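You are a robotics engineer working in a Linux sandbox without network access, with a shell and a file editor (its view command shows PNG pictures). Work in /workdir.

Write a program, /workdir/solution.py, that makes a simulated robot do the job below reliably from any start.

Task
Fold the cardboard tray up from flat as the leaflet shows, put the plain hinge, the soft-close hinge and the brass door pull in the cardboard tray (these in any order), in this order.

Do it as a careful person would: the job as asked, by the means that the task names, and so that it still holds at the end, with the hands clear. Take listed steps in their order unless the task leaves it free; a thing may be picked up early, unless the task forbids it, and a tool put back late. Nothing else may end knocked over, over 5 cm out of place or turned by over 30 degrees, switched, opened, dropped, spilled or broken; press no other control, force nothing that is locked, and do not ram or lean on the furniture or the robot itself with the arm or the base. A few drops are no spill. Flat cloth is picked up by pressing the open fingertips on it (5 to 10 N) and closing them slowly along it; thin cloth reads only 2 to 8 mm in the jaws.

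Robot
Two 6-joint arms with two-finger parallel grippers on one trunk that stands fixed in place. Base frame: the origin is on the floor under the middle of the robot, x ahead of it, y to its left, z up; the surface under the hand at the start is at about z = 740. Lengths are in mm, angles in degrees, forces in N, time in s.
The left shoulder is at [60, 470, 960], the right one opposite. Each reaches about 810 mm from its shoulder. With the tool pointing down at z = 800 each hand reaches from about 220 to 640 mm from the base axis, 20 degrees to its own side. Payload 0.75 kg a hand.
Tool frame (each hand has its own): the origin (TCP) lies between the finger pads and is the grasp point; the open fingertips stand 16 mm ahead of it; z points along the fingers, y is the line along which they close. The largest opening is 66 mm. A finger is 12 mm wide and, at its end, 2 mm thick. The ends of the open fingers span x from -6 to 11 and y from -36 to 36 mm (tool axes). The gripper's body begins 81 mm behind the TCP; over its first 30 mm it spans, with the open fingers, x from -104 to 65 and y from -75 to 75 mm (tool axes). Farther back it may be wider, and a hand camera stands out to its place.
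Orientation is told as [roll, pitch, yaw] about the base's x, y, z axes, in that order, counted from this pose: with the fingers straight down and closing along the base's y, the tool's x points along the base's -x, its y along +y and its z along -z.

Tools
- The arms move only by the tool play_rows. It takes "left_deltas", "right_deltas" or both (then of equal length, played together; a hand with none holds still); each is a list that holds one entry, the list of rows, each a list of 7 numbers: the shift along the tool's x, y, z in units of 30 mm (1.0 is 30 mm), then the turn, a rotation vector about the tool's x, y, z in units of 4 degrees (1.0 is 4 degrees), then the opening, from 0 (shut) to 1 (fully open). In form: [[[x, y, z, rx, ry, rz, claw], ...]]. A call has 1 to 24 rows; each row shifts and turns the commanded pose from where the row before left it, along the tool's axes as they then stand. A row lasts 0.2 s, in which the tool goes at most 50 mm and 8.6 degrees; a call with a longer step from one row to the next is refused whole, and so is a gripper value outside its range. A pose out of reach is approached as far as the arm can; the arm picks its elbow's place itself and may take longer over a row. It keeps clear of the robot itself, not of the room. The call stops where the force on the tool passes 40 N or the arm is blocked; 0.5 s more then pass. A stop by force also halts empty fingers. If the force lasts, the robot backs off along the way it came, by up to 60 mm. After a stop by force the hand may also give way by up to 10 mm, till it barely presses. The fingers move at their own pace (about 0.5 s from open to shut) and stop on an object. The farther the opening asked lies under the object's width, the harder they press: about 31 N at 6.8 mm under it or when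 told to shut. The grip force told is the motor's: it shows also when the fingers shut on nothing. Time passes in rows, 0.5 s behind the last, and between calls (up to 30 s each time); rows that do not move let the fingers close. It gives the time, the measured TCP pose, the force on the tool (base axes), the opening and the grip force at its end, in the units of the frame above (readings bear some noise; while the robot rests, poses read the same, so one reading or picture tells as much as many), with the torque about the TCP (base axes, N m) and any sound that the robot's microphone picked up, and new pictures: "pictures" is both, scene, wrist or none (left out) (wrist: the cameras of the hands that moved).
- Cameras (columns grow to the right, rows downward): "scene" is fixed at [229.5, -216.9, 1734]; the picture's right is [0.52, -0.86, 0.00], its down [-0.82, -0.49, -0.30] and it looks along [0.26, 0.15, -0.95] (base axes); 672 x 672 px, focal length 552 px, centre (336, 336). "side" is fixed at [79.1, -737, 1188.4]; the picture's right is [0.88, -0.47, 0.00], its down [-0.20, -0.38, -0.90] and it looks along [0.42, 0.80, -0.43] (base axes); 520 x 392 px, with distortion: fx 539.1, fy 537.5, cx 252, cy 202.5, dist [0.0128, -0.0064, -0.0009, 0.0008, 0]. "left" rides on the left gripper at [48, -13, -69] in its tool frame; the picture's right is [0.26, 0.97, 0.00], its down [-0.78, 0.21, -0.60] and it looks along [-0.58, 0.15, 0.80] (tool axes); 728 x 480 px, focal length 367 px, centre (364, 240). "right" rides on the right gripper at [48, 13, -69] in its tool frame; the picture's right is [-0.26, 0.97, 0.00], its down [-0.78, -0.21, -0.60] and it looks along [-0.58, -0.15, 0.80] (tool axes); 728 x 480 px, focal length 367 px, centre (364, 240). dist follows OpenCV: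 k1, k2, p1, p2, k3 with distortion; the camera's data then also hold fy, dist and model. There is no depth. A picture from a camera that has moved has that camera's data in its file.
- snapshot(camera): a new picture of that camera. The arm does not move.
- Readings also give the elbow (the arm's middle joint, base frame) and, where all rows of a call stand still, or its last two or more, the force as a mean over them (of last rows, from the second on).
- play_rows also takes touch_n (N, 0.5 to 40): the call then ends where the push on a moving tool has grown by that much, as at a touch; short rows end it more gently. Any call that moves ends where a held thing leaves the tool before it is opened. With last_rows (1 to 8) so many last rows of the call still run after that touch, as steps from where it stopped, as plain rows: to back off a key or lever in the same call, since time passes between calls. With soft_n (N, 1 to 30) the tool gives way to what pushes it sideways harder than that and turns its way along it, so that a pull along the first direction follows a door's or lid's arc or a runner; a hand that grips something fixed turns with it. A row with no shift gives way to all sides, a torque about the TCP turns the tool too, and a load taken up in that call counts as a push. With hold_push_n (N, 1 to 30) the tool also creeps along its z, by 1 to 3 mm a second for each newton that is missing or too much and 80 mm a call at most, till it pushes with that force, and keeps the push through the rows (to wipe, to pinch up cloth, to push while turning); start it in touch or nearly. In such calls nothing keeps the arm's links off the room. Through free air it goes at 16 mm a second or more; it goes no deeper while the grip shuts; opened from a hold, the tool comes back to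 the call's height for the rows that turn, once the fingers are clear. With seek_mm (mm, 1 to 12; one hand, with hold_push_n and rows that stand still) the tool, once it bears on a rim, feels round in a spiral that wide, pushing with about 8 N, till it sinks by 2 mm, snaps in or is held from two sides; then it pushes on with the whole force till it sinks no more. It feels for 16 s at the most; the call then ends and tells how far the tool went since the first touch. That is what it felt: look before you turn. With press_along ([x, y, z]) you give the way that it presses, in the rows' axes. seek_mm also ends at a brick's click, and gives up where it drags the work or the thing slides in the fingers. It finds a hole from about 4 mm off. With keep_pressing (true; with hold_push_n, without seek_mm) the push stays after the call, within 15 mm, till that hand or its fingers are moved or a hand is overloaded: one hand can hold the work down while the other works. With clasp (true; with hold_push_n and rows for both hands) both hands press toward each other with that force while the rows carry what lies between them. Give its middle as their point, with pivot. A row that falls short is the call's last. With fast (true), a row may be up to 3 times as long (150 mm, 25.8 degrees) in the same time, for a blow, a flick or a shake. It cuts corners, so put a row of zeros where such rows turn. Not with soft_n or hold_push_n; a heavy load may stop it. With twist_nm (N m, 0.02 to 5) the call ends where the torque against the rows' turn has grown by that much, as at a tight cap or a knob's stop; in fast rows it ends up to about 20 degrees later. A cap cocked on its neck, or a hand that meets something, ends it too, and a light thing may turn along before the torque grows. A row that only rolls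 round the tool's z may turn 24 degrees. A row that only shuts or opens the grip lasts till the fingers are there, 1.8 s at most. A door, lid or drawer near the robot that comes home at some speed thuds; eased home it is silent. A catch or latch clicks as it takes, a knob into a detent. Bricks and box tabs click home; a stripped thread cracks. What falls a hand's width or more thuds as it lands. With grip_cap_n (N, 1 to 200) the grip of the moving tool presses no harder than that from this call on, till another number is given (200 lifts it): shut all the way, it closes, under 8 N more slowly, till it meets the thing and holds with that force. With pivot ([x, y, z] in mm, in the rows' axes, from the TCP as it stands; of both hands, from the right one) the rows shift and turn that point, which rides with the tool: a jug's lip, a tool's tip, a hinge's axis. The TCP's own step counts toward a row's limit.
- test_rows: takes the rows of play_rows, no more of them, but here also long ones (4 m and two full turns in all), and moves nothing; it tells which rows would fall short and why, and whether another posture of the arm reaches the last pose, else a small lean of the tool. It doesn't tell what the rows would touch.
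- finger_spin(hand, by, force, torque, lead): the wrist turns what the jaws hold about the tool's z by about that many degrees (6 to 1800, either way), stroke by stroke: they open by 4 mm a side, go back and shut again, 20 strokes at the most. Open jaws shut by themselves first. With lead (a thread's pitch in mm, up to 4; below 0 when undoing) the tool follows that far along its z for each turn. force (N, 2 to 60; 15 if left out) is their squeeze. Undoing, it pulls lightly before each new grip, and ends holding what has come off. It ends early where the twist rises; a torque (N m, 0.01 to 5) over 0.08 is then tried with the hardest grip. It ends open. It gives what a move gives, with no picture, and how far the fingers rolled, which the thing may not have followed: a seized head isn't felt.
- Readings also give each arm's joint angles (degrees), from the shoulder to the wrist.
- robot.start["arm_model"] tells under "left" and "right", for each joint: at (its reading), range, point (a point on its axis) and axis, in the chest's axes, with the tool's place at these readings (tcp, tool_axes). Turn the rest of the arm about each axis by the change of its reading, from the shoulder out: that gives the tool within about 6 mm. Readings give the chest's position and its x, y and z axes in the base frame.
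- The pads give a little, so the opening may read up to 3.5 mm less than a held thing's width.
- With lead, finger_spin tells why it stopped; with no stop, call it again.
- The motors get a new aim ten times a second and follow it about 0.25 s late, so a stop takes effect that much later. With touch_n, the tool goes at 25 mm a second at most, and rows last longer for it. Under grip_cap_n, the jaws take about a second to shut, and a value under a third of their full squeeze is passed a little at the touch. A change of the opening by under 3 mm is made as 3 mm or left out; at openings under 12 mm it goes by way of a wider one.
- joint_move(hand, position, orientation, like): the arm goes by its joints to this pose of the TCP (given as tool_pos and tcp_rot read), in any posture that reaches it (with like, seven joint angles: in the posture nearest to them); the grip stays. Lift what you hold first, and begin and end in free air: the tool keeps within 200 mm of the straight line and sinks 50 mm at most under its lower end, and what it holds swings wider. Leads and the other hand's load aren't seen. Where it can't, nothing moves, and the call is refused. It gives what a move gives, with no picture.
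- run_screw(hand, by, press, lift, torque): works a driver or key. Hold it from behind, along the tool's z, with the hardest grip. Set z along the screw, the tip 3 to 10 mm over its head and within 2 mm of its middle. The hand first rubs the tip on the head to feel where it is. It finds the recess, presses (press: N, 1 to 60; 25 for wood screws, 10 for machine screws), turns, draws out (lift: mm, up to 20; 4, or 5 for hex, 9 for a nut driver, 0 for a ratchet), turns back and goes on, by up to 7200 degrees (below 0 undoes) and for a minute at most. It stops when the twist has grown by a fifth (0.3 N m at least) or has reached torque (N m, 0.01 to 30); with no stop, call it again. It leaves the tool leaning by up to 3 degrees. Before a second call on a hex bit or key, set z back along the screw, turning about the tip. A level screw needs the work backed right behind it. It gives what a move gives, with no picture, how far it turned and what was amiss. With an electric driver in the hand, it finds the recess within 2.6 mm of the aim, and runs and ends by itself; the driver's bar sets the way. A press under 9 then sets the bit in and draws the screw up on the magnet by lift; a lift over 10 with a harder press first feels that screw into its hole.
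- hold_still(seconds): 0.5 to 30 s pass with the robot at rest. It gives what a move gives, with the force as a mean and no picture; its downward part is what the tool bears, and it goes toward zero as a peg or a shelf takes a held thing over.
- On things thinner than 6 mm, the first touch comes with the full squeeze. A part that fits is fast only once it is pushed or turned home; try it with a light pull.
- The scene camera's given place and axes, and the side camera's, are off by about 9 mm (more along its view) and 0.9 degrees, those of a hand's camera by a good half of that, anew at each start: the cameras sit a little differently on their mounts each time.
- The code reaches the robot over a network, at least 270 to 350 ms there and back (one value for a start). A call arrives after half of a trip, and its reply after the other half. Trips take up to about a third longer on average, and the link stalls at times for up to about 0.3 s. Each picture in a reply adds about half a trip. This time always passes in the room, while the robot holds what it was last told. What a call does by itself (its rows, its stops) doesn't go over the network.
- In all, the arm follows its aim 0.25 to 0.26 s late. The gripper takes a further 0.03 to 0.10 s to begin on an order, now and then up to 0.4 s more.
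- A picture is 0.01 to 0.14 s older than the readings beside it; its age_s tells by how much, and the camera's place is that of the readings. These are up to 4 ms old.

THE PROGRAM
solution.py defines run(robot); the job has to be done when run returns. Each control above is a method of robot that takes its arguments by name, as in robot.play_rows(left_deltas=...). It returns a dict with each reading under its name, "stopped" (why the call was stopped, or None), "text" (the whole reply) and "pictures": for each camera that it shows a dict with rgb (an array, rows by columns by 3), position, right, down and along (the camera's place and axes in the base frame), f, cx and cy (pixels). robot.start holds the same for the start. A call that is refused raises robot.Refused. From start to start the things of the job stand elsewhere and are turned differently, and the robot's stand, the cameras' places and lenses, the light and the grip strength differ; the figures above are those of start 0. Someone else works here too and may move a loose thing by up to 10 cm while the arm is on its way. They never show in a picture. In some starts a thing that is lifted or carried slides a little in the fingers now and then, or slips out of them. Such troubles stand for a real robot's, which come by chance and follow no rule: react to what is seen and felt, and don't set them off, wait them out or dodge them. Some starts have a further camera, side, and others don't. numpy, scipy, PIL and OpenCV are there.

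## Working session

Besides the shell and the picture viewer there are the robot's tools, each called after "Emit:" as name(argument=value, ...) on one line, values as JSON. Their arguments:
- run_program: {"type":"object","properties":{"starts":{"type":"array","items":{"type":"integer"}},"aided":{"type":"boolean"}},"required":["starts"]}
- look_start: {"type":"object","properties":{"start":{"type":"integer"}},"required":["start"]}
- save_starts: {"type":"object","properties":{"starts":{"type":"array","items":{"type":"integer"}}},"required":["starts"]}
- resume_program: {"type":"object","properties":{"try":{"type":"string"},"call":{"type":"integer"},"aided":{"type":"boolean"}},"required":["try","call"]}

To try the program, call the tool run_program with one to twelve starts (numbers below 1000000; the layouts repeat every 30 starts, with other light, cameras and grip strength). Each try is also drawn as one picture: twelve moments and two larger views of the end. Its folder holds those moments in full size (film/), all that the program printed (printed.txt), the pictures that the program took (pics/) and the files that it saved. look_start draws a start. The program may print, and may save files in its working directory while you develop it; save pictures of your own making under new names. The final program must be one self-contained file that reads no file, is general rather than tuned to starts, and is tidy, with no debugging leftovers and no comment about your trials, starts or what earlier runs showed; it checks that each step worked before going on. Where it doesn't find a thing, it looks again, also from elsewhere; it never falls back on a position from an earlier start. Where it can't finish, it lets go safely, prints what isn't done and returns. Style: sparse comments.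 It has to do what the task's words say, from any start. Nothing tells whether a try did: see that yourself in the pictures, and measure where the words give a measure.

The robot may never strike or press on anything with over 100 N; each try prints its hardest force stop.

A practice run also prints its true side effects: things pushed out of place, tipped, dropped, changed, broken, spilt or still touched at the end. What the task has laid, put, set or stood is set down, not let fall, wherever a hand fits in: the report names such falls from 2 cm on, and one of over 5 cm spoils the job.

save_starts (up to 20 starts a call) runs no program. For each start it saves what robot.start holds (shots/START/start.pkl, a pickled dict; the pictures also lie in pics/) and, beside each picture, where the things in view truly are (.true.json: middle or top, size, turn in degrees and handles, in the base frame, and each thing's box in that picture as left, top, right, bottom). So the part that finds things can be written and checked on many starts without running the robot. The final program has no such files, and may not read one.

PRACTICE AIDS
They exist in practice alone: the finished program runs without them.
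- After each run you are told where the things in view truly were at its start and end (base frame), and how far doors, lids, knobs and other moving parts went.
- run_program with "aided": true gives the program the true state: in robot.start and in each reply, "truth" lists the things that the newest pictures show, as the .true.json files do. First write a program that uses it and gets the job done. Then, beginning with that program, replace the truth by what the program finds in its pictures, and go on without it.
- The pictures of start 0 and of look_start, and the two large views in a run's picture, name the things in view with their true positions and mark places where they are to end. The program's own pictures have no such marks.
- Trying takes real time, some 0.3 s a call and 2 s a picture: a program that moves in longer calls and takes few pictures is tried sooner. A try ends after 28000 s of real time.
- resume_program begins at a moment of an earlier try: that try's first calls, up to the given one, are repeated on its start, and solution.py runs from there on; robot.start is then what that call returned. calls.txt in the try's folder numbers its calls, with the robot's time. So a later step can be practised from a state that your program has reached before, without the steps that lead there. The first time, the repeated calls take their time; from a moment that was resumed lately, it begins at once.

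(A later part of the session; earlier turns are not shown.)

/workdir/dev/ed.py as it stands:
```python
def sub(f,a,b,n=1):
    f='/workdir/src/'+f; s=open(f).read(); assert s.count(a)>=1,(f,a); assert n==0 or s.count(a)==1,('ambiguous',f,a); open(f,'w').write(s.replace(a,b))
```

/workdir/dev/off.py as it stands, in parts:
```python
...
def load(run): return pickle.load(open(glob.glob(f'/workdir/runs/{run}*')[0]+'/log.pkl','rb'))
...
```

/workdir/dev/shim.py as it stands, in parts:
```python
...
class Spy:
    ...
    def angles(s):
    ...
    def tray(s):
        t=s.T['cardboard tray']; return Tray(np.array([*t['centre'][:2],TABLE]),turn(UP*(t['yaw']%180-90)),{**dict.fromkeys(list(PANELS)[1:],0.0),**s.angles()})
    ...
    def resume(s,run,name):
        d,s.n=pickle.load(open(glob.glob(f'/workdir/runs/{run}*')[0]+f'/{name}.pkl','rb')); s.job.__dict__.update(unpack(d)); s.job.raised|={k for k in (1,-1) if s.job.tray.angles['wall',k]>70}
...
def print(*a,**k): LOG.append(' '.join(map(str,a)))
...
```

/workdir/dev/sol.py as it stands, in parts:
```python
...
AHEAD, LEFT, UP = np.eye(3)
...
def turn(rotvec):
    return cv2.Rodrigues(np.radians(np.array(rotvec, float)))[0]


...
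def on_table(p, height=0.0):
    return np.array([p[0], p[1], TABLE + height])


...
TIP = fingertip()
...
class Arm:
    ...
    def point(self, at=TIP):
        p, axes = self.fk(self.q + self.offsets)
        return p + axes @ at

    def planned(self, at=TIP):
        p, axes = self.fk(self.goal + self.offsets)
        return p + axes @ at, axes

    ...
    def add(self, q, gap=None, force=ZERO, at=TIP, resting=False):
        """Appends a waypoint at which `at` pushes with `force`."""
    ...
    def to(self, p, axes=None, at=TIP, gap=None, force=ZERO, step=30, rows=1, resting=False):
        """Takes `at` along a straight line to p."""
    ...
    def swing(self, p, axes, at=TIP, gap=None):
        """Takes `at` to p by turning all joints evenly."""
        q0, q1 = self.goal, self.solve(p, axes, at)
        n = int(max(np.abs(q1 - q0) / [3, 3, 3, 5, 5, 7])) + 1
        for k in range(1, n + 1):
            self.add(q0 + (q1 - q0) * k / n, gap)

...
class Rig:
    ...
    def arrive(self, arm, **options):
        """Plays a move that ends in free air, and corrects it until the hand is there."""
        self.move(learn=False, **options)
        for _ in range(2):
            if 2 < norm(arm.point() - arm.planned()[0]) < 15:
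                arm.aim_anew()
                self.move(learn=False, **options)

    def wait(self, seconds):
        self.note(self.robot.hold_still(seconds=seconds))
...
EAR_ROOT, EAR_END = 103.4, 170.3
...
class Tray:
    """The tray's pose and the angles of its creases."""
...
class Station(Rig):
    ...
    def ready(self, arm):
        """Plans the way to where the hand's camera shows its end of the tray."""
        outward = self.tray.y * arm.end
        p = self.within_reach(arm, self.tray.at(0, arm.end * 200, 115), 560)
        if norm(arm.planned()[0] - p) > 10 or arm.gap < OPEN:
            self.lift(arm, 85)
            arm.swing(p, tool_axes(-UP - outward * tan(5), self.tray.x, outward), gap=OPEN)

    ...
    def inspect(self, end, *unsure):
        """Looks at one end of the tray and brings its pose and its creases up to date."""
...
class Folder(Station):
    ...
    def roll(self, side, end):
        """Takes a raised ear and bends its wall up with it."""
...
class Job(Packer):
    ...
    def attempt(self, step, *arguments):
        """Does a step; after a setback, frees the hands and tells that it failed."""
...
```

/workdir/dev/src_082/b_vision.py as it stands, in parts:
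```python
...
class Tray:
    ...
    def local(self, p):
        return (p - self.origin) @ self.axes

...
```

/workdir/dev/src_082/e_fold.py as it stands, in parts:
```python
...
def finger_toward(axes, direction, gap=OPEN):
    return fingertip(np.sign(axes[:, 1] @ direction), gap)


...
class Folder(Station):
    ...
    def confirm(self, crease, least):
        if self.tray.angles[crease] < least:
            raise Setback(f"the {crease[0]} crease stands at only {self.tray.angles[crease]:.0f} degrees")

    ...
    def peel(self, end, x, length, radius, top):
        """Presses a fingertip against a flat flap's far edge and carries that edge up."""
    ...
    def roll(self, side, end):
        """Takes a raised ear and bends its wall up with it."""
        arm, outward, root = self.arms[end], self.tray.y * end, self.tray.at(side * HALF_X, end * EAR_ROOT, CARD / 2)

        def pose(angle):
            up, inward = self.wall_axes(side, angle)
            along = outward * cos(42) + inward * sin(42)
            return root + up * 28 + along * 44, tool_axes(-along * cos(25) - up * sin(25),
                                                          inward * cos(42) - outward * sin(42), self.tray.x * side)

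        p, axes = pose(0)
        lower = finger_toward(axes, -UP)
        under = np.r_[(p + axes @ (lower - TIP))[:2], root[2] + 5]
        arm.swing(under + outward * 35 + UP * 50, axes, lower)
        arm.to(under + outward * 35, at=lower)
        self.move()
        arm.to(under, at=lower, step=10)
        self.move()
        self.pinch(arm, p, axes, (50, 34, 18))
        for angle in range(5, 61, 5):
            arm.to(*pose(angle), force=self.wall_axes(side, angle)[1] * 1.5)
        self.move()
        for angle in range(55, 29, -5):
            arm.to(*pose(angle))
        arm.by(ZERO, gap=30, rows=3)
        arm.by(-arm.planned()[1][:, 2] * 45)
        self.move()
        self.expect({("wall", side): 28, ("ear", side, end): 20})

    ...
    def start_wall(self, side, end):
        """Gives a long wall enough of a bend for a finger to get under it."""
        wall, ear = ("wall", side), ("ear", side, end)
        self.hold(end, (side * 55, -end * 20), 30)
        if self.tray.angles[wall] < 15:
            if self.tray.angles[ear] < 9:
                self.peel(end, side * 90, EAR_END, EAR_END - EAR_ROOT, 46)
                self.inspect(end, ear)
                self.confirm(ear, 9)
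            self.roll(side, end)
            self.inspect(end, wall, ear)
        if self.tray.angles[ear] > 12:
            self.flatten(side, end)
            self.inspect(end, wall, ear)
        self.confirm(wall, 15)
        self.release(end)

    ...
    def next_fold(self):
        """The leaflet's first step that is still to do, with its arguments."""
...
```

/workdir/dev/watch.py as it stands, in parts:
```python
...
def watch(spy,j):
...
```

Emit:
resume_program(try="082_start138", call=91)

```text
start 138: the program ran to its end; ended at 218 s after 4 calls; force stops 1, the hardest at 41 N; side effects: fittings is still touched; picture: runs/084_start138/film.png
truly, at the start (base frame, mm): cardboard tray middle [444.0, -6.0, 741.0], turned -80.0 degrees; plain hinge middle [343.0, -307.0, 750.0], turned -1.0 degrees; cardboard tray inside top [448.0, -5.0, 742.0], turned -80.0 degrees; soft-close hinge middle [554.0, -272.0, 754.0], turned -169.0 degrees; brass door pull middle [368.0, 429.0, 754.0], turned -5.0 degrees; cardboard tray left outer wall middle [421.0, 124.0, 741.0], turned to 0.0 degrees (shut 90.0, open 0.0); cardboard tray left wall top middle [416.0, 152.0, 741.0], turned to 0.0 degrees (shut 90.0, open 0.0); cardboard tray left inner wall middle [411.0, 179.0, 741.0], turned to 0.0 degrees (shut 90.0, open 0.0); cardboard tray left front ear middle [327.0, 110.0, 741.0], turned to 0.0 degrees (shut 90.0, open 0.0); cardboard tray left back ear middle [515.0, 144.0, 741.0], turned to 0.0 degrees (shut 90.0, open 0.0); cardboard tray front wall middle [349.0, -23.0, 741.0], turned to 0.0 degrees (shut 90.0, open 0.0); cardboard tray back wall middle [540.0, 11.0, 741.0], turned to 0.0 degrees (shut 90.0, open 0.0); cardboard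 tray right front ear middle [374.0, -156.0, 741.0], turned to 0.0 degrees (shut 90.0, open 0.0); cardboard tray right outer wall middle [467.0, -136.0, 741.0], turned to 0.0 degrees (shut 90.0, open 0.0); cardboard tray right wall top middle [472.0, -164.0, 741.0], turned to 0.0 degrees (shut 90.0, open 0.0); cardboard tray right inner wall middle [477.0, -191.0, 741.0], turned to 0.0 degrees (shut 90.0, open 0.0)
truly, at the end (base frame, mm): cardboard tray middle [405.0, 4.0, 741.0], turned -94.0 degrees; plain hinge middle [378.0, -351.0, 750.0], turned -1.0 degrees; cardboard tray inside top [409.0, 4.0, 742.0], turned -94.0 degrees; soft-close hinge middle [541.0, -412.0, 754.0], turned -169.0 degrees; brass door pull middle [368.0, 429.0, 754.0], turned -5.0 degrees; cardboard tray left front ear middle [319.0, 144.0, 751.0], turned to 19.1 degrees (shut 90.0, open 0.0); cardboard tray front wall middle [308.0, 11.0, 741.0], turned to 0.0 degrees (shut 90.0, open 0.0); cardboard tray left wall top middle [416.0, 164.0, 741.0], turned to 0.5 degrees (shut 90.0, open 0.0); cardboard tray left inner wall middle [418.0, 192.0, 741.0], turned to -0.0 degrees (shut 90.0, open 0.0); cardboard tray left outer wall middle [414.0, 136.0, 741.0], turned to 0.0 degrees (shut 90.0, open 0.0); cardboard tray right front ear middle [301.0, -124.0, 741.0], turned to 0.0 degrees (shut 90.0, open 0.0); cardboard tray right outer wall middle [397.0, -127.0, 741.0], turned to 0.0 degrees (shut 90.0, open 0.0); cardboard tray right wall top middle [395.0, -156.0, 741.0], turned to 0.4 degrees (shut 90.0, open 0.0); cardboard tray back wall middle [502.0, -2.0, 741.0], turned to 0.0 degrees (shut 90.0, open 0.0); cardboard tray right inner wall middle [393.0, -183.0, 741.0], turned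 to -0.0 degrees (shut 90.0, open 0.0); cardboard tray right back ear middle [492.0, -137.0, 741.0], turned to 0.0 degrees (shut 90.0, open 0.0)
truly, parts that move: cardboard tray left outer wall turns from 90 (shut) to 0 (open) degrees: 0 at the start, 0 to 0 on the way, 0 at the end; cardboard tray left wall top turns from 90 (shut) to 0 (open) degrees: 0 at the start, 0 to 0.5 on the way, 0.5 at the end; cardboard tray left inner wall turns from 90 (shut) to 0 (open) degrees: 0 at the start, 0 to 0 on the way, -0 at the end; cardboard tray left front ear turns from 90 (shut) to 0 (open) degrees: 0 at the start, 0 to 45.9 on the way, 19.1 at the end; cardboard tray left back ear turns from 90 (shut) to 0 (open) degrees: 0 at the start, 0 to 0 on the way, 0 at the end; cardboard tray front wall turns from 90 (shut) to 0 (open) degrees: 0 at the start, 0 to 0 on the way, 0 at the end; cardboard tray back wall turns from 90 (shut) to 0 (open) degrees: 0 at the start, 0 to 0 on the way, 0 at the end; cardboard tray right front ear turns from 90 (shut) to 0 (open) degrees: 0 at the start, 0 to 0 on the way, 0 at the end
t: 215.3
left_tool_pos: [325.1, 179.7, 781.2]
left_tcp_rot: [-50.9, -16.7, 18.7]
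left_ft_force: [-1.9, 1.8, 4.1]
left_ft_torque: [0.26, 0.17, 0.11]
left_finger_gap: 64.8
left_finger_force: 0.0
left_joint angles: [40.6, 27.6, 0.0, 143.5, 159.9, 44.4, -107.3]
left_elbow: [206.0, 344.9, 1197.8]
right_tool_pos: [351.2, -25.0, 754.7]
right_tcp_rot: [28.7, -1.4, -1.0]
right_ft_force: [1.6, 0.8, 5.4]
right_ft_torque: [-0.04, 0.15, 0.16]
right_finger_gap: 0.0
right_finger_force: 17.5
right_joint angles: [50.7, 41.4, 0.0, 94.7, 40.7, 25.6, 17.0]
right_elbow: [214.0, -282.1, 1145.9]
left joints allow a turn about the tool's z of: [60.0, -150.0]
chest position: [-0.3, 0.2, 959.9]
chest axes: [[1.0, -0.0001, 0.0003], [0.0001, 1.0, 0.0], [-0.0003, 0.0, 1.0]]
stops so far: 1, the hardest at 41 N
stopped in row 4 (left hand): the force on the tool passed its limit at 41 N (the readings are from after t
left [-98.2 153.9  27.9] 64.8 [  40.6   27.5  143.6  159.9   44.4 -107.3] [ 0.7 -0.1 -0.1 -1.3 -1.1  1.1]
right [-55.3 -22.7   2.5] 0.0 [50.7 41.2 94.9 40.6 25.5 17.1] [-0.2  0.  -0.3  0.7 -0.2  0.5]
```

```bash
cd /workdir/runs/084_start138; python3 -c "
import cv2,numpy as np
ims=[cv2.imread(f'v_{c}.png') for c in ('scene','side','left','right')]
ims=[i for i in ims if i is not None]
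print([i.shape for i in ims])
H=480
ims=[cv2.resize(i,(int(i.shape[1]*H/i.shape[0]),H)) for i in ims]
cv2.imwrite('/workdir/dev/a.png',np.hstack(ims[:3]))
"
```

```text
[(672, 672, 3), (392, 520, 3), (480, 728, 3), (480, 728, 3)]
```

View /workdir/dev/a.png

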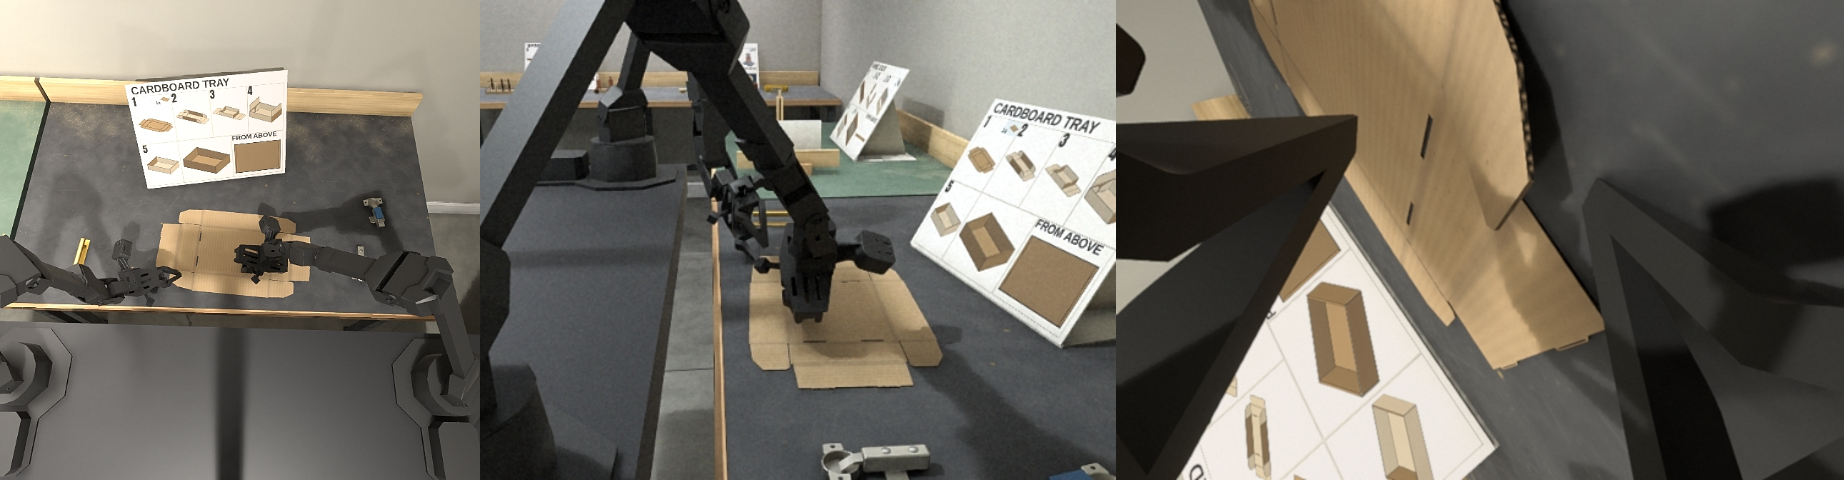

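View /workdir/runs/084_start138/film.png

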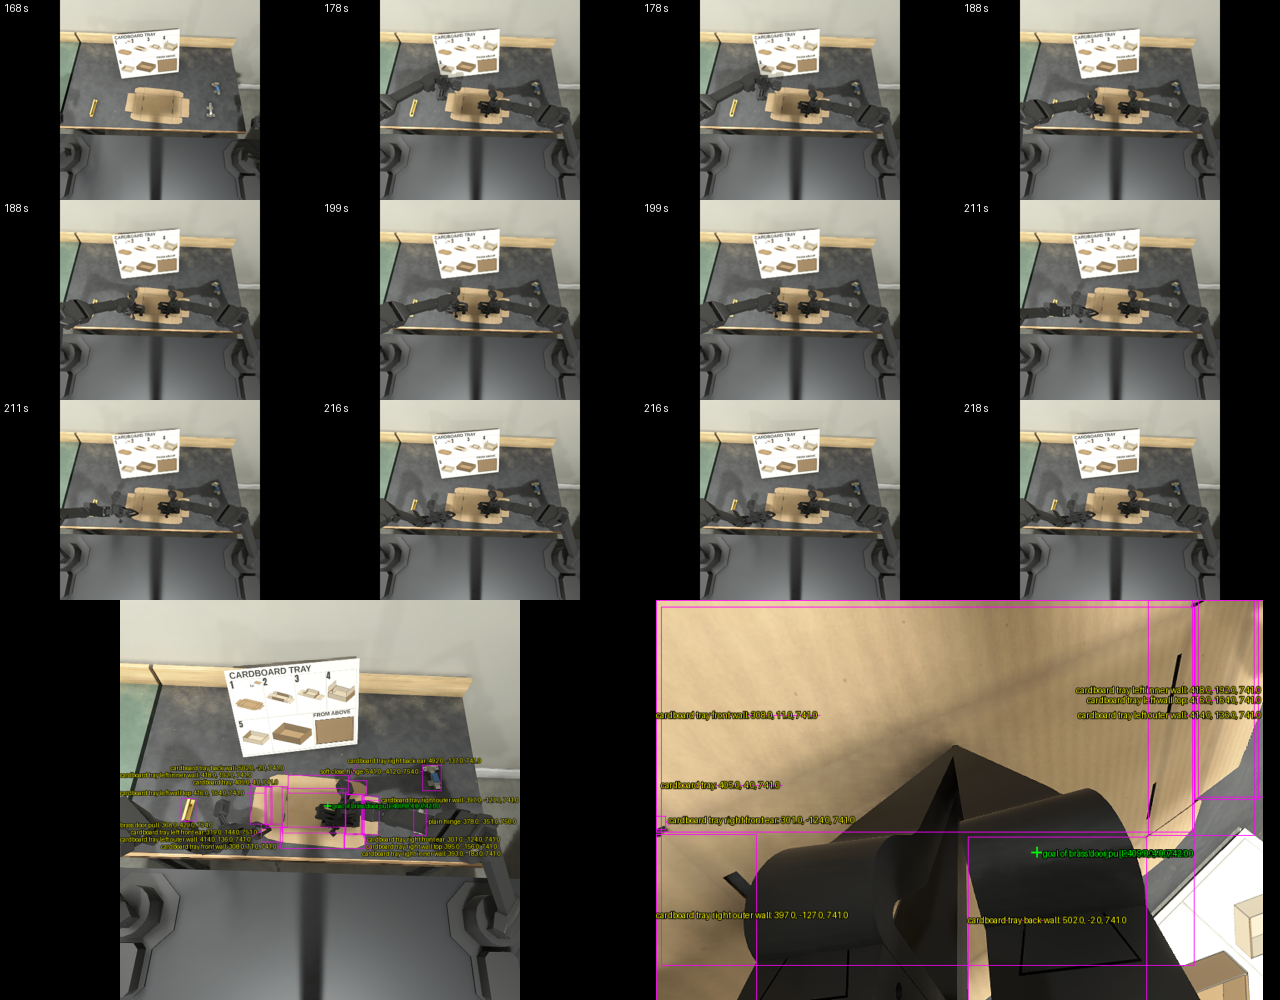

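```bash
cd /workdir/dev; cat > o40.py <<'E'
from sol import *
import pickle
np.set_printoptions(precision=1,suppress=True,linewidth=200)
st=pickle.load(open('/workdir/shots/0/start.pkl','rb'))
class R: start=st
for (x,y,yaw) in ((408,3.4,-4.2),(402,0,-7.5),(402,0,-11),(392,0,-7.5),(412,0,-7.5),(402,10,-7.5),(402,-10,-7.5)):
  for side,end in ((-1,1),(1,-1)):
    j=Job(R); j.tray=Tray(np.array([x,y,740.]),turn(UP*yaw))
    arm=j.arms[end]
    qs=[]
    def move(**k):
        qs.append(None)
    j.move=move; add=arm.add
    def add2(q,*a,**k): qs.append(q); add(q,*a,**k)
    j.ready(arm); arm.add=add2; arm.width=2
    j.roll(side,end)
    print((x,y,yaw),side,end)
    last=None
    for i,q in enumerate(qs):
        if q is None: print('   ',last[3:],end='')
        else: last=q
    print()
    Q=np.array([q for q in qs if q is not None]); print('    maxstep',np.abs(np.diff(Q,axis=0)).max(0),'min|q5|',np.abs(Q[:,4]).min())
E
python3 o40.py
```

```text
(408, 3.4, -4.2) -1 1
    [ 151.2   45.9 -106.2]    [ 157.5   42.5 -105.6]    [ 157.5   42.5 -105.6]    [58.7 60.3 16. ]    [ 78.6  37.1 -20.8]
    maxstep [ 2.4  6.5  4.  13.5  5.2 15. ] min|q5| 30.642672401125402
(408, 3.4, -4.2) 1 -1
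    [ 52.5  78.1 166. ]    [ 53.6  77.5 170.1]    [ 53.6  77.5 170.1]    [119.2  24.8  67.6]    [ 57.7  49.1 141.2]
    maxstep [ 1.8  3.8  5.9 15.8  5.4 17.8] min|q5| 24.827040705444062
(402, 0, -7.5) -1 1
    [ 143.6   45.3 -104.2]    [ 150.1   42.3 -103.6]    [ 150.1   42.4 -103.6]    [56.  62.9 16.4]    [ 74.2  39.7 -19.8]
    maxstep [ 2.4  6.3  4.2 12.8  4.8 14.7] min|q5| 32.21245224460617
(402, 0, -7.5) 1 -1
    [ 55.   73.1 162.7]    [ 56.1  72.4 166.8]    [ 56.1  72.4 166.8]    [131.5  24.3  58.9]    [ 61.7  45.2 139. ]
    maxstep [ 1.9  3.4  5.  16.5  5.2 18.2] min|q5| 23.755531778679526
(402, 0, -11) -1 1
    [ 133.5   44.6 -100.8]    [ 140.3   42.1 -100.4]    [ 140.4   42.1 -100.4]    [52.8 66.6 17. ]    [ 68.9  43.2 -18.7]
    maxstep [ 2.4  6.   4.5 12.1  4.9 14.2] min|q5| 33.93866918461211
(402, 0, -11) 1 -1
    [ 57.9  68.9 160.6]    [ 58.8  68.2 164.7]    [ 58.8  68.2 164.7]    [143.2  23.8  51.5]    [ 65.7  41.5 137.6]
    maxstep [ 1.9  3.3  4.4 17.   5.1 18.6] min|q5| 22.34396184836349
(392, 0, -7.5) -1 1
    [ 145.8   46.3 -105.5]    [ 152.5   43.2 -104.8]    [ 152.5   43.3 -104.8]    [57.  61.9 15.4]    [ 75.8  39.  -21.1]
    maxstep [ 2.4  6.5  4.1 12.9  5.1 14.7] min|q5| 32.075767681847246
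(392, 0, -7.5) 1 -1
    [ 55.6  71.9 161.3]    [ 56.7  71.1 165.3]    [ 56.7  71.1 165.3]    [134.7  24.8  56.2]    [ 62.9  44.3 137.7]
    maxstep [ 1.9  3.3  4.7 16.3  5.1 17.9] min|q5| 23.88562216053164
(412, 0, -7.5) -1 1
    [ 141.3   44.4 -102.8]    [ 147.8   41.5 -102.3]    [ 147.8   41.5 -102.3]    [55.1 64.  17.4]    [ 72.6  40.4 -18.6]
    maxstep [ 2.3  6.1  4.3 12.7  4.8 14.6] min|q5| 32.17747806854533
(412, 0, -7.5) 1 -1
    [ 54.4  74.4 164.2]    [ 55.4  73.7 168.3]    [ 55.4  73.7 168.3]    [128.1  23.9  61.7]    [ 60.5  46.  140.3]
    maxstep [ 1.9  3.5  5.2 16.6  5.2 18.4] min|q5| 23.686956609707295
(402, 10, -7.5) -1 1
    [ 141.8   46.2 -104.6]    [ 148.6   43.4 -103.9]    [ 148.6   43.4 -103.9]    [55.6 63.2 15.3]    [ 73.7  40.4 -20.9]
    maxstep [ 2.5  6.4  4.2 12.6  4.9 14.4] min|q5| 33.00972976190797
(402, 10, -7.5) 1 -1
    [ 55.4  72.7 163.7]    [ 56.4  72.1 167.8]    [ 56.4  72.1 167.8]    [132.4  23.3  59.2]    [ 61.7  44.6 140.2]
    maxstep [ 1.9  3.4  5.  17.1  5.2 18.8] min|q5| 22.820810737470623
(402, -10, -7.5) -1 1
    [ 145.2   44.4 -103.8]    [ 151.5   41.3 -103.3]    [ 151.6   41.3 -103.3]    [56.4 62.7 17.5]    [ 74.6  39.  -18.7]
    maxstep [ 2.3  6.1  4.2 13.1  4.8 14.9] min|q5| 31.383585005376965
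(402, -10, -7.5) 1 -1
    [ 54.6  73.5 161.8]    [ 55.7  72.7 165.7]    [ 55.7  72.7 165.7]    [130.5  25.3  58.6]    [ 61.6  45.7 137.9]
    maxstep [ 1.9  3.3  4.9 16.   5.2 17.7] min|q5| 24.680858578092
```

```bash
cd /workdir/dev; grep -n "EAR_END\b.*=\|HALF_X.*=" ../src/b_vision.py | head -3; python3 - <<'E'
from ed import sub
sub('e_fold.py',"""        under = np.r_[(p + axes @ (lower - TIP))[:2], root[2] + 5]
        arm.swing(under + outward * 35 + UP * 50, axes, lower)
        arm.to(under + outward * 35, at=lower)
        self.move()
""","""        under = on_table(p + axes @ (lower - TIP), np.interp(self.tray.angles["ear", side, end], [9, 18], [6, 10]))
        arm.swing(under + outward * 35 + UP * 50, axes, lower)
        arm.to(under + outward * 35, at=lower)
        self.arrive(arm)
""")
E
cat > x12.py <<'E'
def test(spy):
    j=spy.job=Job(spy); spy.resume('082_start138','m75'); watch(spy,j)
    mv=j.move
    def move(**k):
        try: mv(**k)
        finally:
            a=j.arms[1]; f=finger_toward(a.planned()[1],-UP,a.width)
            print('*',spy.n,j.tray.local(a.point(f)),j.tray.local(a.planned(f)[0]),spy.F['l'])
    rl=j.roll
    def roll(*a):
        j.move=move; rl(*a); j.move=mv
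    j.roll=roll
    j.attempt(*j.next_fold())
E
python3 build.py x12.py
```

```text
6:HALF_X, HALF_Y, WALL = 70.9, 105.8, 52.6
7:EAR_ROOT, EAR_END = 103.4, 170.3
```

Emit:
resume_program(try="082_start138", call=75)

```text
start 138: the program ran to its end; ended at 245 s after 28 calls; force stops 0; side effects: none; picture: runs/085_start138/film.png
truly, at the start (base frame, mm): cardboard tray middle [444.0, -6.0, 741.0], turned -80.0 degrees; plain hinge middle [343.0, -307.0, 750.0], turned -1.0 degrees; cardboard tray inside top [448.0, -5.0, 742.0], turned -80.0 degrees; soft-close hinge middle [554.0, -272.0, 754.0], turned -169.0 degrees; brass door pull middle [368.0, 429.0, 754.0], turned -5.0 degrees; cardboard tray left outer wall middle [421.0, 124.0, 741.0], turned to 0.0 degrees (shut 90.0, open 0.0); cardboard tray left wall top middle [416.0, 152.0, 741.0], turned to 0.0 degrees (shut 90.0, open 0.0); cardboard tray left inner wall middle [411.0, 179.0, 741.0], turned to 0.0 degrees (shut 90.0, open 0.0); cardboard tray left front ear middle [327.0, 110.0, 741.0], turned to 0.0 degrees (shut 90.0, open 0.0); cardboard tray left back ear middle [515.0, 144.0, 741.0], turned to 0.0 degrees (shut 90.0, open 0.0); cardboard tray front wall middle [349.0, -23.0, 741.0], turned to 0.0 degrees (shut 90.0, open 0.0); cardboard tray back wall middle [540.0, 11.0, 741.0], turned to 0.0 degrees (shut 90.0, open 0.0); cardboard tray right front ear middle [374.0, -156.0, 741.0], turned to 0.0 degrees (shut 90.0, open 0.0); cardboard tray right outer wall middle [467.0, -136.0, 741.0], turned to 0.0 degrees (shut 90.0, open 0.0); cardboard tray right wall top middle [472.0, -164.0, 741.0], turned to 0.0 degrees (shut 90.0, open 0.0); cardboard tray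 right inner wall middle [477.0, -191.0, 741.0], turned to 0.0 degrees (shut 90.0, open 0.0)
truly, at the end (base frame, mm): cardboard tray middle [405.0, 4.0, 741.0], turned -94.0 degrees; plain hinge middle [378.0, -351.0, 750.0], turned -1.0 degrees; cardboard tray inside top [409.0, 4.0, 742.0], turned -94.0 degrees; soft-close hinge middle [541.0, -412.0, 754.0], turned -169.0 degrees; brass door pull middle [368.0, 429.0, 754.0], turned -5.0 degrees; cardboard tray right inner wall middle [394.0, -184.0, 741.0], turned to -0.0 degrees (shut 90.0, open 0.0); cardboard tray left inner wall middle [417.0, 192.0, 741.0], turned to -0.0 degrees (shut 90.0, open 0.0); cardboard tray left wall top middle [416.0, 164.0, 741.0], turned to 0.4 degrees (shut 90.0, open 0.0); cardboard tray right wall top middle [395.0, -156.0, 741.0], turned to 0.3 degrees (shut 90.0, open 0.0); cardboard tray left outer wall middle [414.0, 136.0, 741.0], turned to 0.0 degrees (shut 90.0, open 0.0); cardboard tray right outer wall middle [397.0, -128.0, 741.0], turned to 0.1 degrees (shut 90.0, open 0.0); cardboard tray left front ear middle [322.0, 145.0, 754.0], turned to 7.8 degrees (shut 90.0, open 0.0); cardboard tray right front ear middle [303.0, -125.0, 750.0], turned to 0.0 degrees (shut 90.0, open 0.0); cardboard tray right back ear middle [492.0, -137.0, 741.0], turned to 0.1 degrees (shut 90.0, open 0.0); cardboard tray left back ear middle [509.0, 133.0, 741.0], turned to 0.0 degrees (shut 90.0, open 0.0); cardboard tray front wall middle [310.0, 10.0, 750.0], turned to 20.6 degrees (shut 90.0, open 0.0)
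truly, parts that move: cardboard tray left outer wall turns from 90 (shut) to 0 (open) degrees: 0 at the start, 0 to 0 on the way, 0 at the end; cardboard tray left wall top turns from 90 (shut) to 0 (open) degrees: 0 at the start, 0 to 0.5 on the way, 0.4 at the end; cardboard tray left inner wall turns from 90 (shut) to 0 (open) degrees: 0 at the start, 0 to 0 on the way, -0 at the end; cardboard tray left front ear turns from 90 (shut) to 0 (open) degrees: 0 at the start, -0.8 to 46.4 on the way, 7.8 at the end; cardboard tray left back ear turns from 90 (shut) to 0 (open) degrees: 0 at the start, 0 to 0 on the way, 0 at the end; cardboard tray front wall turns from 90 (shut) to 0 (open) degrees: 0 at the start, 0 to 60.5 on the way, 20.6 at the end; cardboard tray back wall turns from 90 (shut) to 0 (open) degrees: 0 at the start, 0 to 0 on the way, 0 at the end; cardboard tray right front ear turns from 90 (shut) to 0 (open) degrees: 0 at the start, 0 to 0 on the way, 0 at the end
* 90 [-98.1 191.7  13.9] [-98.9 193.   10.3] [-3.8  3.2  3.5]
* 91 [-97.9 193.5   9.9] [-98.9 193.   10.3] [-4.   3.1  3.4]
* 92 [-97.6 158.7   7.9] [-98.9 158.   10.3] [-3.9  3.7  3.7]
* 93 [-97.5 135.6  29.3] [-98.9 136.4  29.9] [-4.7  3.6  3.9]
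* 94 [-60.4 134.9  39.8] [-59.7 136.4  39.6] [-9.4  4.   1.5]
* 95 [-91.5 175.4  63.8] [-88.8 176.4  63.9] [ 5.  -3.8 -6.8]
```

```bash
cd /workdir/dev; python3 - <<'E'
from ed import sub
sub('e_fold.py',"[9, 18], [6, 10]))","[9, 18], [7, 10]))")
sub('e_fold.py',"""            if self.tray.angles[ear] < 9:
                self.peel(end, side * 90, EAR_END, EAR_END - EAR_ROOT, 46)
                self.inspect(end, ear)
                self.confirm(ear, 9)
""","""            for _ in range(2):
                if self.tray.angles[ear] < 12:
                    self.peel(end, side * 90, EAR_END, EAR_END - EAR_ROOT, 46)
                    self.inspect(end, ear)
            self.confirm(ear, 9)
""")
E
python3 build.py shim
```

```text
(no output)
```

Emit:
run_program(starts=[142,143,145,147,148,149], aided=true)

```text
start 142: the program ran to its end; ended at 1087 s after 388 calls; force stops 0; side effects: none; picture: runs/086_start142/film.png
truly, at the start (base frame, mm): cardboard tray middle [393.0, -15.0, 741.0], turned 68.0 degrees; plain hinge middle [352.0, -278.0, 750.0], turned 134.0 degrees; cardboard tray inside top [390.0, -13.0, 742.0], turned 68.0 degrees; soft-close hinge middle [601.0, -301.0, 754.0], turned -18.0 degrees; brass door pull middle [345.0, 375.0, 754.0], turned -136.0 degrees; cardboard tray right back ear middle [356.0, 146.0, 741.0], turned to 0.0 degrees (shut 90.0, open 0.0); cardboard tray back wall middle [303.0, 22.0, 741.0], turned to 0.0 degrees (shut 90.0, open 0.0); cardboard tray right outer wall middle [443.0, 107.0, 741.0], turned to 0.0 degrees (shut 90.0, open 0.0); cardboard tray right wall top middle [454.0, 134.0, 741.0], turned to 0.0 degrees (shut 90.0, open 0.0); cardboard tray left inner wall middle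 [322.0, -189.0, 741.0], turned to 0.0 degrees (shut 90.0, open 0.0); cardboard tray left wall top middle [333.0, -163.0, 741.0], turned to 0.0 degrees (shut 90.0, open 0.0); cardboard tray right inner wall middle [464.0, 159.0, 741.0], turned to 0.0 degrees (shut 90.0, open 0.0); cardboard tray left outer wall middle [344.0, -137.0, 741.0], turned to 0.0 degrees (shut 90.0, open 0.0); cardboard tray left front ear middle [431.0, -176.0, 741.0], turned to 0.0 degrees (shut 90.0, open 0.0); cardboard tray right front ear middle [533.0, 74.0, 741.0], turned to 0.0 degrees (shut 90.0, open 0.0); cardboard tray left back ear middle [254.0, -104.0, 741.0], turned to 0.0 degrees (shut 90.0, open 0.0)
truly, at the end (base frame, mm): cardboard tray middle [407.0, -11.0, 741.0], turned 81.0 degrees; plain hinge middle [399.0, -58.0, 752.0], turned 172.0 degrees; cardboard tray inside top [403.0, -11.0, 742.0], turned 81.0 degrees; soft-close hinge middle [412.0, 37.0, 756.0], turned -9.0 degrees; brass door pull middle [403.0, -10.0, 756.0], turned 172.0 degrees
truly, parts that move: cardboard tray right back ear turns from 90 (shut) to 0 (open) degrees: 0 at the start, -24.7 to 151.6 on the way, 89.6 at the end; cardboard tray back wall turns from 90 (shut) to 0 (open) degrees: 0 at the start, 0 to 147.6 on the way, 89.3 at the end; cardboard tray right outer wall turns from 90 (shut) to 0 (open) degrees: 0 at the start, -0.1 to 90.5 on the way, 89.5 at the end; cardboard tray right wall top turns from 90 (shut) to 0 (open) degrees: 0 at the start, -1.5 to 93.1 on the way, 91.3 at the end; cardboard tray left inner wall turns from 90 (shut) to 0 (open) degrees: 0 at the start, 0 to 129.9 on the way, 91.6 at the end; cardboard tray left wall top turns from 90 (shut) to 0 (open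) degrees: 0 at the start, -1.5 to 89 on the way, 87.6 at the end; cardboard tray right inner wall turns from 90 (shut) to 0 (open) degrees: 0 at the start, 0 to 129.8 on the way, 87.9 at the end; cardboard tray left outer wall turns from 90 (shut) to 0 (open) degrees: 0 at the start, -0.1 to 90.5 on the way, 89.5 at the end
close_end: the end flap still lies flat
DONE 388

start 143: the program ran to its end; ended at 930 s after 339 calls; force stops 0; side effects: none; picture: runs/086_start143/film.png
truly, at the start (base frame, mm): cardboard tray middle [482.0, 45.0, 741.0], turned 69.0 degrees; plain hinge middle [408.0, -333.0, 750.0], turned 156.0 degrees; cardboard tray inside top [478.0, 46.0, 742.0], turned 69.0 degrees; soft-close hinge middle [542.0, -381.0, 754.0], turned -155.0 degrees; brass door pull middle [402.0, 422.0, 754.0], turned 15.0 degrees; cardboard tray left inner wall middle [414.0, -130.0, 741.0], turned to 0.0 degrees (shut 90.0, open 0.0); cardboard tray left wall top middle [424.0, -104.0, 741.0], turned to 0.0 degrees (shut 90.0, open 0.0); cardboard tray back wall middle [391.0, 80.0, 741.0], turned to 0.0 degrees (shut 90.0, open 0.0); cardboard tray left outer wall middle [434.0, -78.0, 741.0], turned to 0.0 degrees (shut 90.0, open 0.0); cardboard tray left back ear middle [344.0, -46.0, 741.0], turned to 0.0 degrees (shut 90.0, open 0.0); cardboard tray left front ear middle [522.0, -115.0, 741.0], turned to 0.0 degrees (shut 90.0, open 0.0); cardboard tray right back ear middle [442.0, 206.0, 741.0], turned to 0.0 degrees (shut 90.0, open 0.0); cardboard tray right outer wall middle [530.0, 168.0, 741.0], turned to 0.0 degrees (shut 90.0, open 0.0); cardboard tray right wall top middle [540.0, 195.0, 741.0], turned to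 0.0 degrees (shut 90.0, open 0.0); cardboard tray right inner wall middle [550.0, 221.0, 741.0], turned to 0.0 degrees (shut 90.0, open 0.0); cardboard tray front wall middle [573.0, 10.0, 741.0], turned to 0.0 degrees (shut 90.0, open 0.0)
truly, at the end (base frame, mm): cardboard tray middle [402.0, -1.0, 741.0], turned 77.0 degrees; plain hinge middle [389.0, -52.0, 752.0], turned 167.0 degrees; cardboard tray inside top [398.0, 0.0, 742.0], turned 77.0 degrees; soft-close hinge middle [412.0, 41.0, 756.0], turned 166.0 degrees; brass door pull middle [407.0, -1.0, 756.0], turned -13.0 degrees
truly, parts that move: cardboard tray left inner wall turns from 90 (shut) to 0 (open) degrees: 0 at the start, -0.2 to 130.7 on the way, 92.6 at the end; cardboard tray left wall top turns from 90 (shut) to 0 (open) degrees: 0 at the start, -1.2 to 88 on the way, 86.6 at the end; cardboard tray back wall turns from 90 (shut) to 0 (open) degrees: 0 at the start, -0.1 to 147.7 on the way, 89.3 at the end; cardboard tray left outer wall turns from 90 (shut) to 0 (open) degrees: 0 at the start, -4.6 to 90.5 on the way, 89.5 at the end; cardboard tray left back ear turns from 90 (shut) to 0 (open) degrees: 0 at the start, -24.4 to 151.3 on the way, 89.6 at the end; cardboard tray left front ear turns from 90 (shut) to 0 (open) degrees: 0 at the start, -6 to 152.3 on the way, 89.6 at the end; cardboard tray right back ear turns from 90 (shut) to 0 (open) degrees: 0 at the start, -25 to 150.8 on the way, 89.6 at the end; cardboard tray right outer wall turns from 90 (shut) to 0 (open) degrees: 0 at the start, -0.1 to 90.5 on the way, 89.5 at the end
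DONE 339

start 145: the program ran to its end; ended at 954 s after 346 calls; force stops 0; side effects: none; picture: runs/086_start145/film.png
truly, at the start (base frame, mm): cardboard tray middle [505.0, 27.0, 741.0], turned -87.0 degrees; plain hinge middle [422.0, -342.0, 750.0], turned 73.0 degrees; cardboard tray inside top [509.0, 28.0, 742.0], turned -87.0 degrees; soft-close hinge middle [578.0, -353.0, 754.0], turned 36.0 degrees; brass door pull middle [541.0, 306.0, 754.0], turned -169.0 degrees; cardboard tray left front ear middle [402.0, 157.0, 741.0], turned to 0.0 degrees (shut 90.0, open 0.0); cardboard tray left outer wall middle [498.0, 159.0, 741.0], turned to 0.0 degrees (shut 90.0, open 0.0); cardboard tray left wall top middle [496.0, 187.0, 741.0], turned to 0.0 degrees (shut 90.0, open 0.0); cardboard tray front wall middle [408.0, 22.0, 741.0], turned to 0.0 degrees (shut 90.0, open 0.0); cardboard tray left inner wall middle [495.0, 215.0, 741.0], turned to 0.0 degrees (shut 90.0, open 0.0); cardboard tray right inner wall middle [515.0, -161.0, 741.0], turned to 0.0 degrees (shut 90.0, open 0.0); cardboard tray right front ear middle [417.0, -113.0, 741.0], turned to 0.0 degrees (shut 90.0, open 0.0); cardboard tray right wall top middle [514.0, -133.0, 741.0], turned to 0.0 degrees (shut 90.0, open 0.0); cardboard tray right outer wall middle [512.0, -104.0, 741.0], turned to 0.0 degrees (shut 90.0, open 0.0); cardboard tray left back ear middle [593.0, 168.0, 741.0], turned to 0.0 degrees (shut 90.0, open 0.0); cardboard tray back wall middle [602.0, 33.0, 741.0], turned to 0.0 degrees (shut 90.0, open 0.0)
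truly, at the end (base frame, mm): cardboard tray middle [394.0, 6.0, 741.0], turned -101.0 degrees; plain hinge middle [383.0, -45.0, 752.0], turned -11.0 degrees; cardboard tray inside top [398.0, 5.0, 742.0], turned -101.0 degrees; soft-close hinge middle [402.0, 50.0, 756.0], turned -12.0 degrees; brass door pull middle [397.0, 5.0, 756.0], turned 170.0 degrees
truly, parts that move: cardboard tray left front ear turns from 90 (shut) to 0 (open) degrees: 0 at the start, -16.7 to 150.6 on the way, 89.6 at the end; cardboard tray left outer wall turns from 90 (shut) to 0 (open) degrees: 0 at the start, -0.1 to 90.5 on the way, 89.5 at the end; cardboard tray left wall top turns from 90 (shut) to 0 (open) degrees: 0 at the start, -0.2 to 95.8 on the way, 94.1 at the end; cardboard tray front wall turns from 90 (shut) to 0 (open) degrees: 0 at the start, 0 to 144.4 on the way, 89.2 at the end; cardboard tray left inner wall turns from 90 (shut) to 0 (open) degrees: 0 at the start, 0 to 131.2 on the way, 85.1 at the end; cardboard tray right inner wall turns from 90 (shut) to 0 (open) degrees: 0 at the start, 0 to 130.4 on the way, 91.5 at the end; cardboard tray right front ear turns from 90 (shut) to 0 (open) degrees: 0 at the start, -13.7 to 151.2 on the way, 89.6 at the end; cardboard tray right wall top turns from 90 (shut) to 0 (open) degrees: 0 at the start, -0.2 to 89 on the way, 87.7 at the end
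DONE 346

start 147: the program ran to its end; ended at 1204 s after 429 calls; force stops 0; side effects: none; picture: runs/086_start147/film.png
truly, at the start (base frame, mm): cardboard tray middle [426.0, -88.0, 741.0], turned 105.0 degrees; plain hinge middle [349.0, -348.0, 750.0], turned -56.0 degrees; cardboard tray inside top [422.0, -89.0, 742.0], turned 105.0 degrees; soft-close hinge middle [532.0, -454.0, 754.0], turned 99.0 degrees; brass door pull middle [476.0, 390.0, 754.0], turned 2.0 degrees; cardboard tray right inner wall middle [377.0, 94.0, 741.0], turned to 0.0 degrees (shut 90.0, open 0.0); cardboard tray right wall top middle [384.0, 67.0, 741.0], turned to 0.0 degrees (shut 90.0, open 0.0); cardboard tray right outer wall middle [391.0, 39.0, 741.0], turned to 0.0 degrees (shut 90.0, open 0.0); cardboard tray right back ear middle [298.0, 18.0, 741.0], turned to 0.0 degrees (shut 90.0, open 0.0); cardboard tray right front ear middle [483.0, 67.0, 741.0], turned to 0.0 degrees (shut 90.0, open 0.0); cardboard tray left back ear middle [368.0, -243.0, 741.0], turned to 0.0 degrees (shut 90.0, open 0.0); cardboard tray back wall middle [332.0, -113.0, 741.0], turned to 0.0 degrees (shut 90.0, open 0.0); cardboard tray left inner wall middle [475.0, -270.0, 741.0], turned to 0.0 degrees (shut 90.0, open 0.0); cardboard tray left wall top middle [467.0, -243.0, 741.0], turned to 0.0 degrees (shut 90.0, open 0.0); cardboard tray left outer wall middle [460.0, -215.0, 741.0], turned to 0.0 degrees (shut 90.0, open 0.0); cardboard tray front wall middle [519.0, -63.0, 741.0], turned to 0.0 degrees (shut 90.0, open 0.0)
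truly, at the end (base frame, mm): cardboard tray middle [407.0, 1.0, 741.0], turned 79.0 degrees; plain hinge middle [419.0, 53.0, 752.0], turned -13.0 degrees; cardboard tray inside top [403.0, 2.0, 742.0], turned 79.0 degrees; soft-close hinge middle [397.0, -46.0, 756.0], turned 169.0 degrees; brass door pull middle [408.0, 8.0, 756.0], turned -10.0 degrees
truly, parts that move: cardboard tray right inner wall turns from 90 (shut) to 0 (open) degrees: 0 at the start, 0 to 107.1 on the way, 84.8 at the end; cardboard tray right wall top turns from 90 (shut) to 0 (open) degrees: 0 at the start, -0.1 to 100.1 on the way, 94.4 at the end; cardboard tray right outer wall turns from 90 (shut) to 0 (open) degrees: 0 at the start, -2.8 to 90.6 on the way, 89.5 at the end; cardboard tray right back ear turns from 90 (shut) to 0 (open) degrees: 0 at the start, -27.8 to 151.4 on the way, 89.6 at the end; cardboard tray right front ear turns from 90 (shut) to 0 (open) degrees: 0 at the start, -16.5 to 151.3 on the way, 89.6 at the end; cardboard tray left back ear turns from 90 (shut) to 0 (open) degrees: 0 at the start, -26.8 to 151.5 on the way, 89.6 at the end; cardboard tray back wall turns from 90 (shut) to 0 (open) degrees: 0 at the start, 0 to 148.6 on the way, 89.2 at the end; cardboard tray left inner wall turns from 90 (shut) to 0 (open) degrees: 0 at the start, 0 to 131.6 on the way, 91.6 at the end
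raise_wall: the wall crease stands at only 54 degrees
close_end: the inner wall does not close up
DONE 429

start 148: the program ran to its end; ended at 1089 s after 397 calls; force stops 0; side effects: none; picture: runs/086_start148/film.png
truly, at the start (base frame, mm): cardboard tray middle [504.0, 21.0, 741.0], turned 82.0 degrees; plain hinge middle [319.0, -236.0, 750.0], turned 180.0 degrees; cardboard tray inside top [500.0, 22.0, 742.0], turned 82.0 degrees; soft-close hinge middle [600.0, -259.0, 754.0], turned -127.0 degrees; brass door pull middle [414.0, 286.0, 754.0], turned -178.0 degrees; cardboard tray back wall middle [408.0, 35.0, 741.0], turned to 0.0 degrees (shut 90.0, open 0.0); cardboard tray right back ear middle [428.0, 168.0, 741.0], turned to 0.0 degrees (shut 90.0, open 0.0); cardboard tray left back ear middle [391.0, -99.0, 741.0], turned to 0.0 degrees (shut 90.0, open 0.0); cardboard tray left inner wall middle [478.0, -165.0, 741.0], turned to 0.0 degrees (shut 90.0, open 0.0); cardboard tray left wall top middle [482.0, -137.0, 741.0], turned to 0.0 degrees (shut 90.0, open 0.0); cardboard tray left outer wall middle [486.0, -109.0, 741.0], turned to 0.0 degrees (shut 90.0, open 0.0); cardboard tray right outer wall middle [522.0, 152.0, 741.0], turned to 0.0 degrees (shut 90.0, open 0.0); cardboard tray right wall top middle [526.0, 180.0, 741.0], turned to 0.0 degrees (shut 90.0, open 0.0); cardboard tray right inner wall middle [530.0, 208.0, 741.0], turned to 0.0 degrees (shut 90.0, open 0.0); cardboard tray left front ear middle [580.0, -125.0, 741.0], turned to 0.0 degrees (shut 90.0, open 0.0); cardboard tray front wall middle [600.0, 8.0, 741.0], turned to 0.0 degrees (shut 90.0, open 0.0)
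truly, at the end (base frame, mm): cardboard tray middle [405.0, 1.0, 741.0], turned 81.0 degrees; plain hinge middle [397.0, -51.0, 752.0], turned 171.0 degrees; cardboard tray inside top [401.0, 1.0, 742.0], turned 81.0 degrees; soft-close hinge middle [411.0, 47.0, 756.0], turned 171.0 degrees; brass door pull middle [405.0, -1.0, 756.0], turned 172.0 degrees
truly, parts that move: cardboard tray back wall turns from 90 (shut) to 0 (open) degrees: 0 at the start, 0 to 145.9 on the way, 89.2 at the end; cardboard tray right back ear turns from 90 (shut) to 0 (open) degrees: 0 at the start, -20.5 to 150.8 on the way, 89.6 at the end; cardboard tray left back ear turns from 90 (shut) to 0 (open) degrees: 0 at the start, -18.7 to 151.7 on the way, 89.6 at the end; cardboard tray left inner wall turns from 90 (shut) to 0 (open) degrees: 0 at the start, 0 to 107.6 on the way, 84.9 at the end; cardboard tray left wall top turns from 90 (shut) to 0 (open) degrees: 0 at the start, 0 to 95.7 on the way, 94.3 at the end; cardboard tray left outer wall turns from 90 (shut) to 0 (open) degrees: 0 at the start, -5.1 to 90.5 on the way, 89.5 at the end; cardboard tray right outer wall turns from 90 (shut) to 0 (open) degrees: 0 at the start, -0.1 to 90.5 on the way, 89.5 at the end; cardboard tray right wall top turns from 90 (shut) to 0 (open) degrees: 0 at the start, -0.1 to 96 on the way, 94.5 at the end
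raise_wall: the wall crease stands at only 78 degrees
DONE 397

start 149: the program ran to its end; ended at 1267 s after 455 calls; force stops 0; side effects: none; picture: runs/086_start149/film.png
truly, at the start (base frame, mm): cardboard tray middle [422.0, 7.0, 741.0], turned -76.0 degrees; plain hinge middle [464.0, -287.0, 750.0], turned 74.0 degrees; cardboard tray inside top [426.0, 8.0, 742.0], turned -76.0 degrees; soft-close hinge middle [575.0, -320.0, 754.0], turned 84.0 degrees; brass door pull middle [360.0, 385.0, 754.0], turned 105.0 degrees; cardboard tray left front ear middle [297.0, 116.0, 741.0], turned to 0.0 degrees (shut 90.0, open 0.0); cardboard tray left outer wall middle [391.0, 136.0, 741.0], turned to 0.0 degrees (shut 90.0, open 0.0); cardboard tray left wall top middle [384.0, 163.0, 741.0], turned to 0.0 degrees (shut 90.0, open 0.0); cardboard tray left inner wall middle [378.0, 190.0, 741.0], turned to 0.0 degrees (shut 90.0, open 0.0); cardboard tray front wall middle [328.0, -16.0, 741.0], turned to 0.0 degrees (shut 90.0, open 0.0); cardboard tray left back ear middle [483.0, 161.0, 741.0], turned to 0.0 degrees (shut 90.0, open 0.0); cardboard tray right front ear middle [361.0, -146.0, 741.0], turned to 0.0 degrees (shut 90.0, open 0.0); cardboard tray back wall middle [517.0, 30.0, 741.0], turned to 0.0 degrees (shut 90.0, open 0.0); cardboard tray right outer wall middle [454.0, -121.0, 741.0], turned to 0.0 degrees (shut 90.0, open 0.0); cardboard tray right wall top middle [460.0, -148.0, 741.0], turned to 0.0 degrees (shut 90.0, open 0.0); cardboard tray right inner wall middle [467.0, -175.0, 741.0], turned to 0.0 degrees (shut 90.0, open 0.0)
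truly, at the end (base frame, mm): cardboard tray middle [404.0, 4.0, 741.0], turned -97.0 degrees; plain hinge middle [395.0, -47.0, 752.0], turned -8.0 degrees; cardboard tray inside top [408.0, 3.0, 742.0], turned -97.0 degrees; soft-close hinge middle [415.0, 52.0, 756.0], turned -9.0 degrees; brass door pull middle [404.0, 1.0, 756.0], turned 174.0 degrees
truly, parts that move: cardboard tray left front ear turns from 90 (shut) to 0 (open) degrees: 0 at the start, -23.7 to 151.7 on the way, 89.6 at the end; cardboard tray left outer wall turns from 90 (shut) to 0 (open) degrees: 0 at the start, -0.1 to 90.5 on the way, 89.5 at the end; cardboard tray left wall top turns from 90 (shut) to 0 (open) degrees: 0 at the start, -0.2 to 97 on the way, 95.2 at the end; cardboard tray left inner wall turns from 90 (shut) to 0 (open) degrees: 0 at the start, 0 to 130.1 on the way, 84 at the end; cardboard tray front wall turns from 90 (shut) to 0 (open) degrees: 0 at the start, 0 to 147.2 on the way, 89.2 at the end; cardboard tray left back ear turns from 90 (shut) to 0 (open) degrees: 0 at the start, -11.6 to 152.6 on the way, 89.6 at the end; cardboard tray right front ear turns from 90 (shut) to 0 (open) degrees: 0 at the start, -22.9 to 151.1 on the way, 89.6 at the end; cardboard tray back wall turns from 90 (shut) to 0 (open) degrees: 0 at the start, 0 to 143.4 on the way, 89.2 at the end
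raise_wall: the wall crease stands at only 74 degrees
pack: the fingers hold nothing
DONE 455
```

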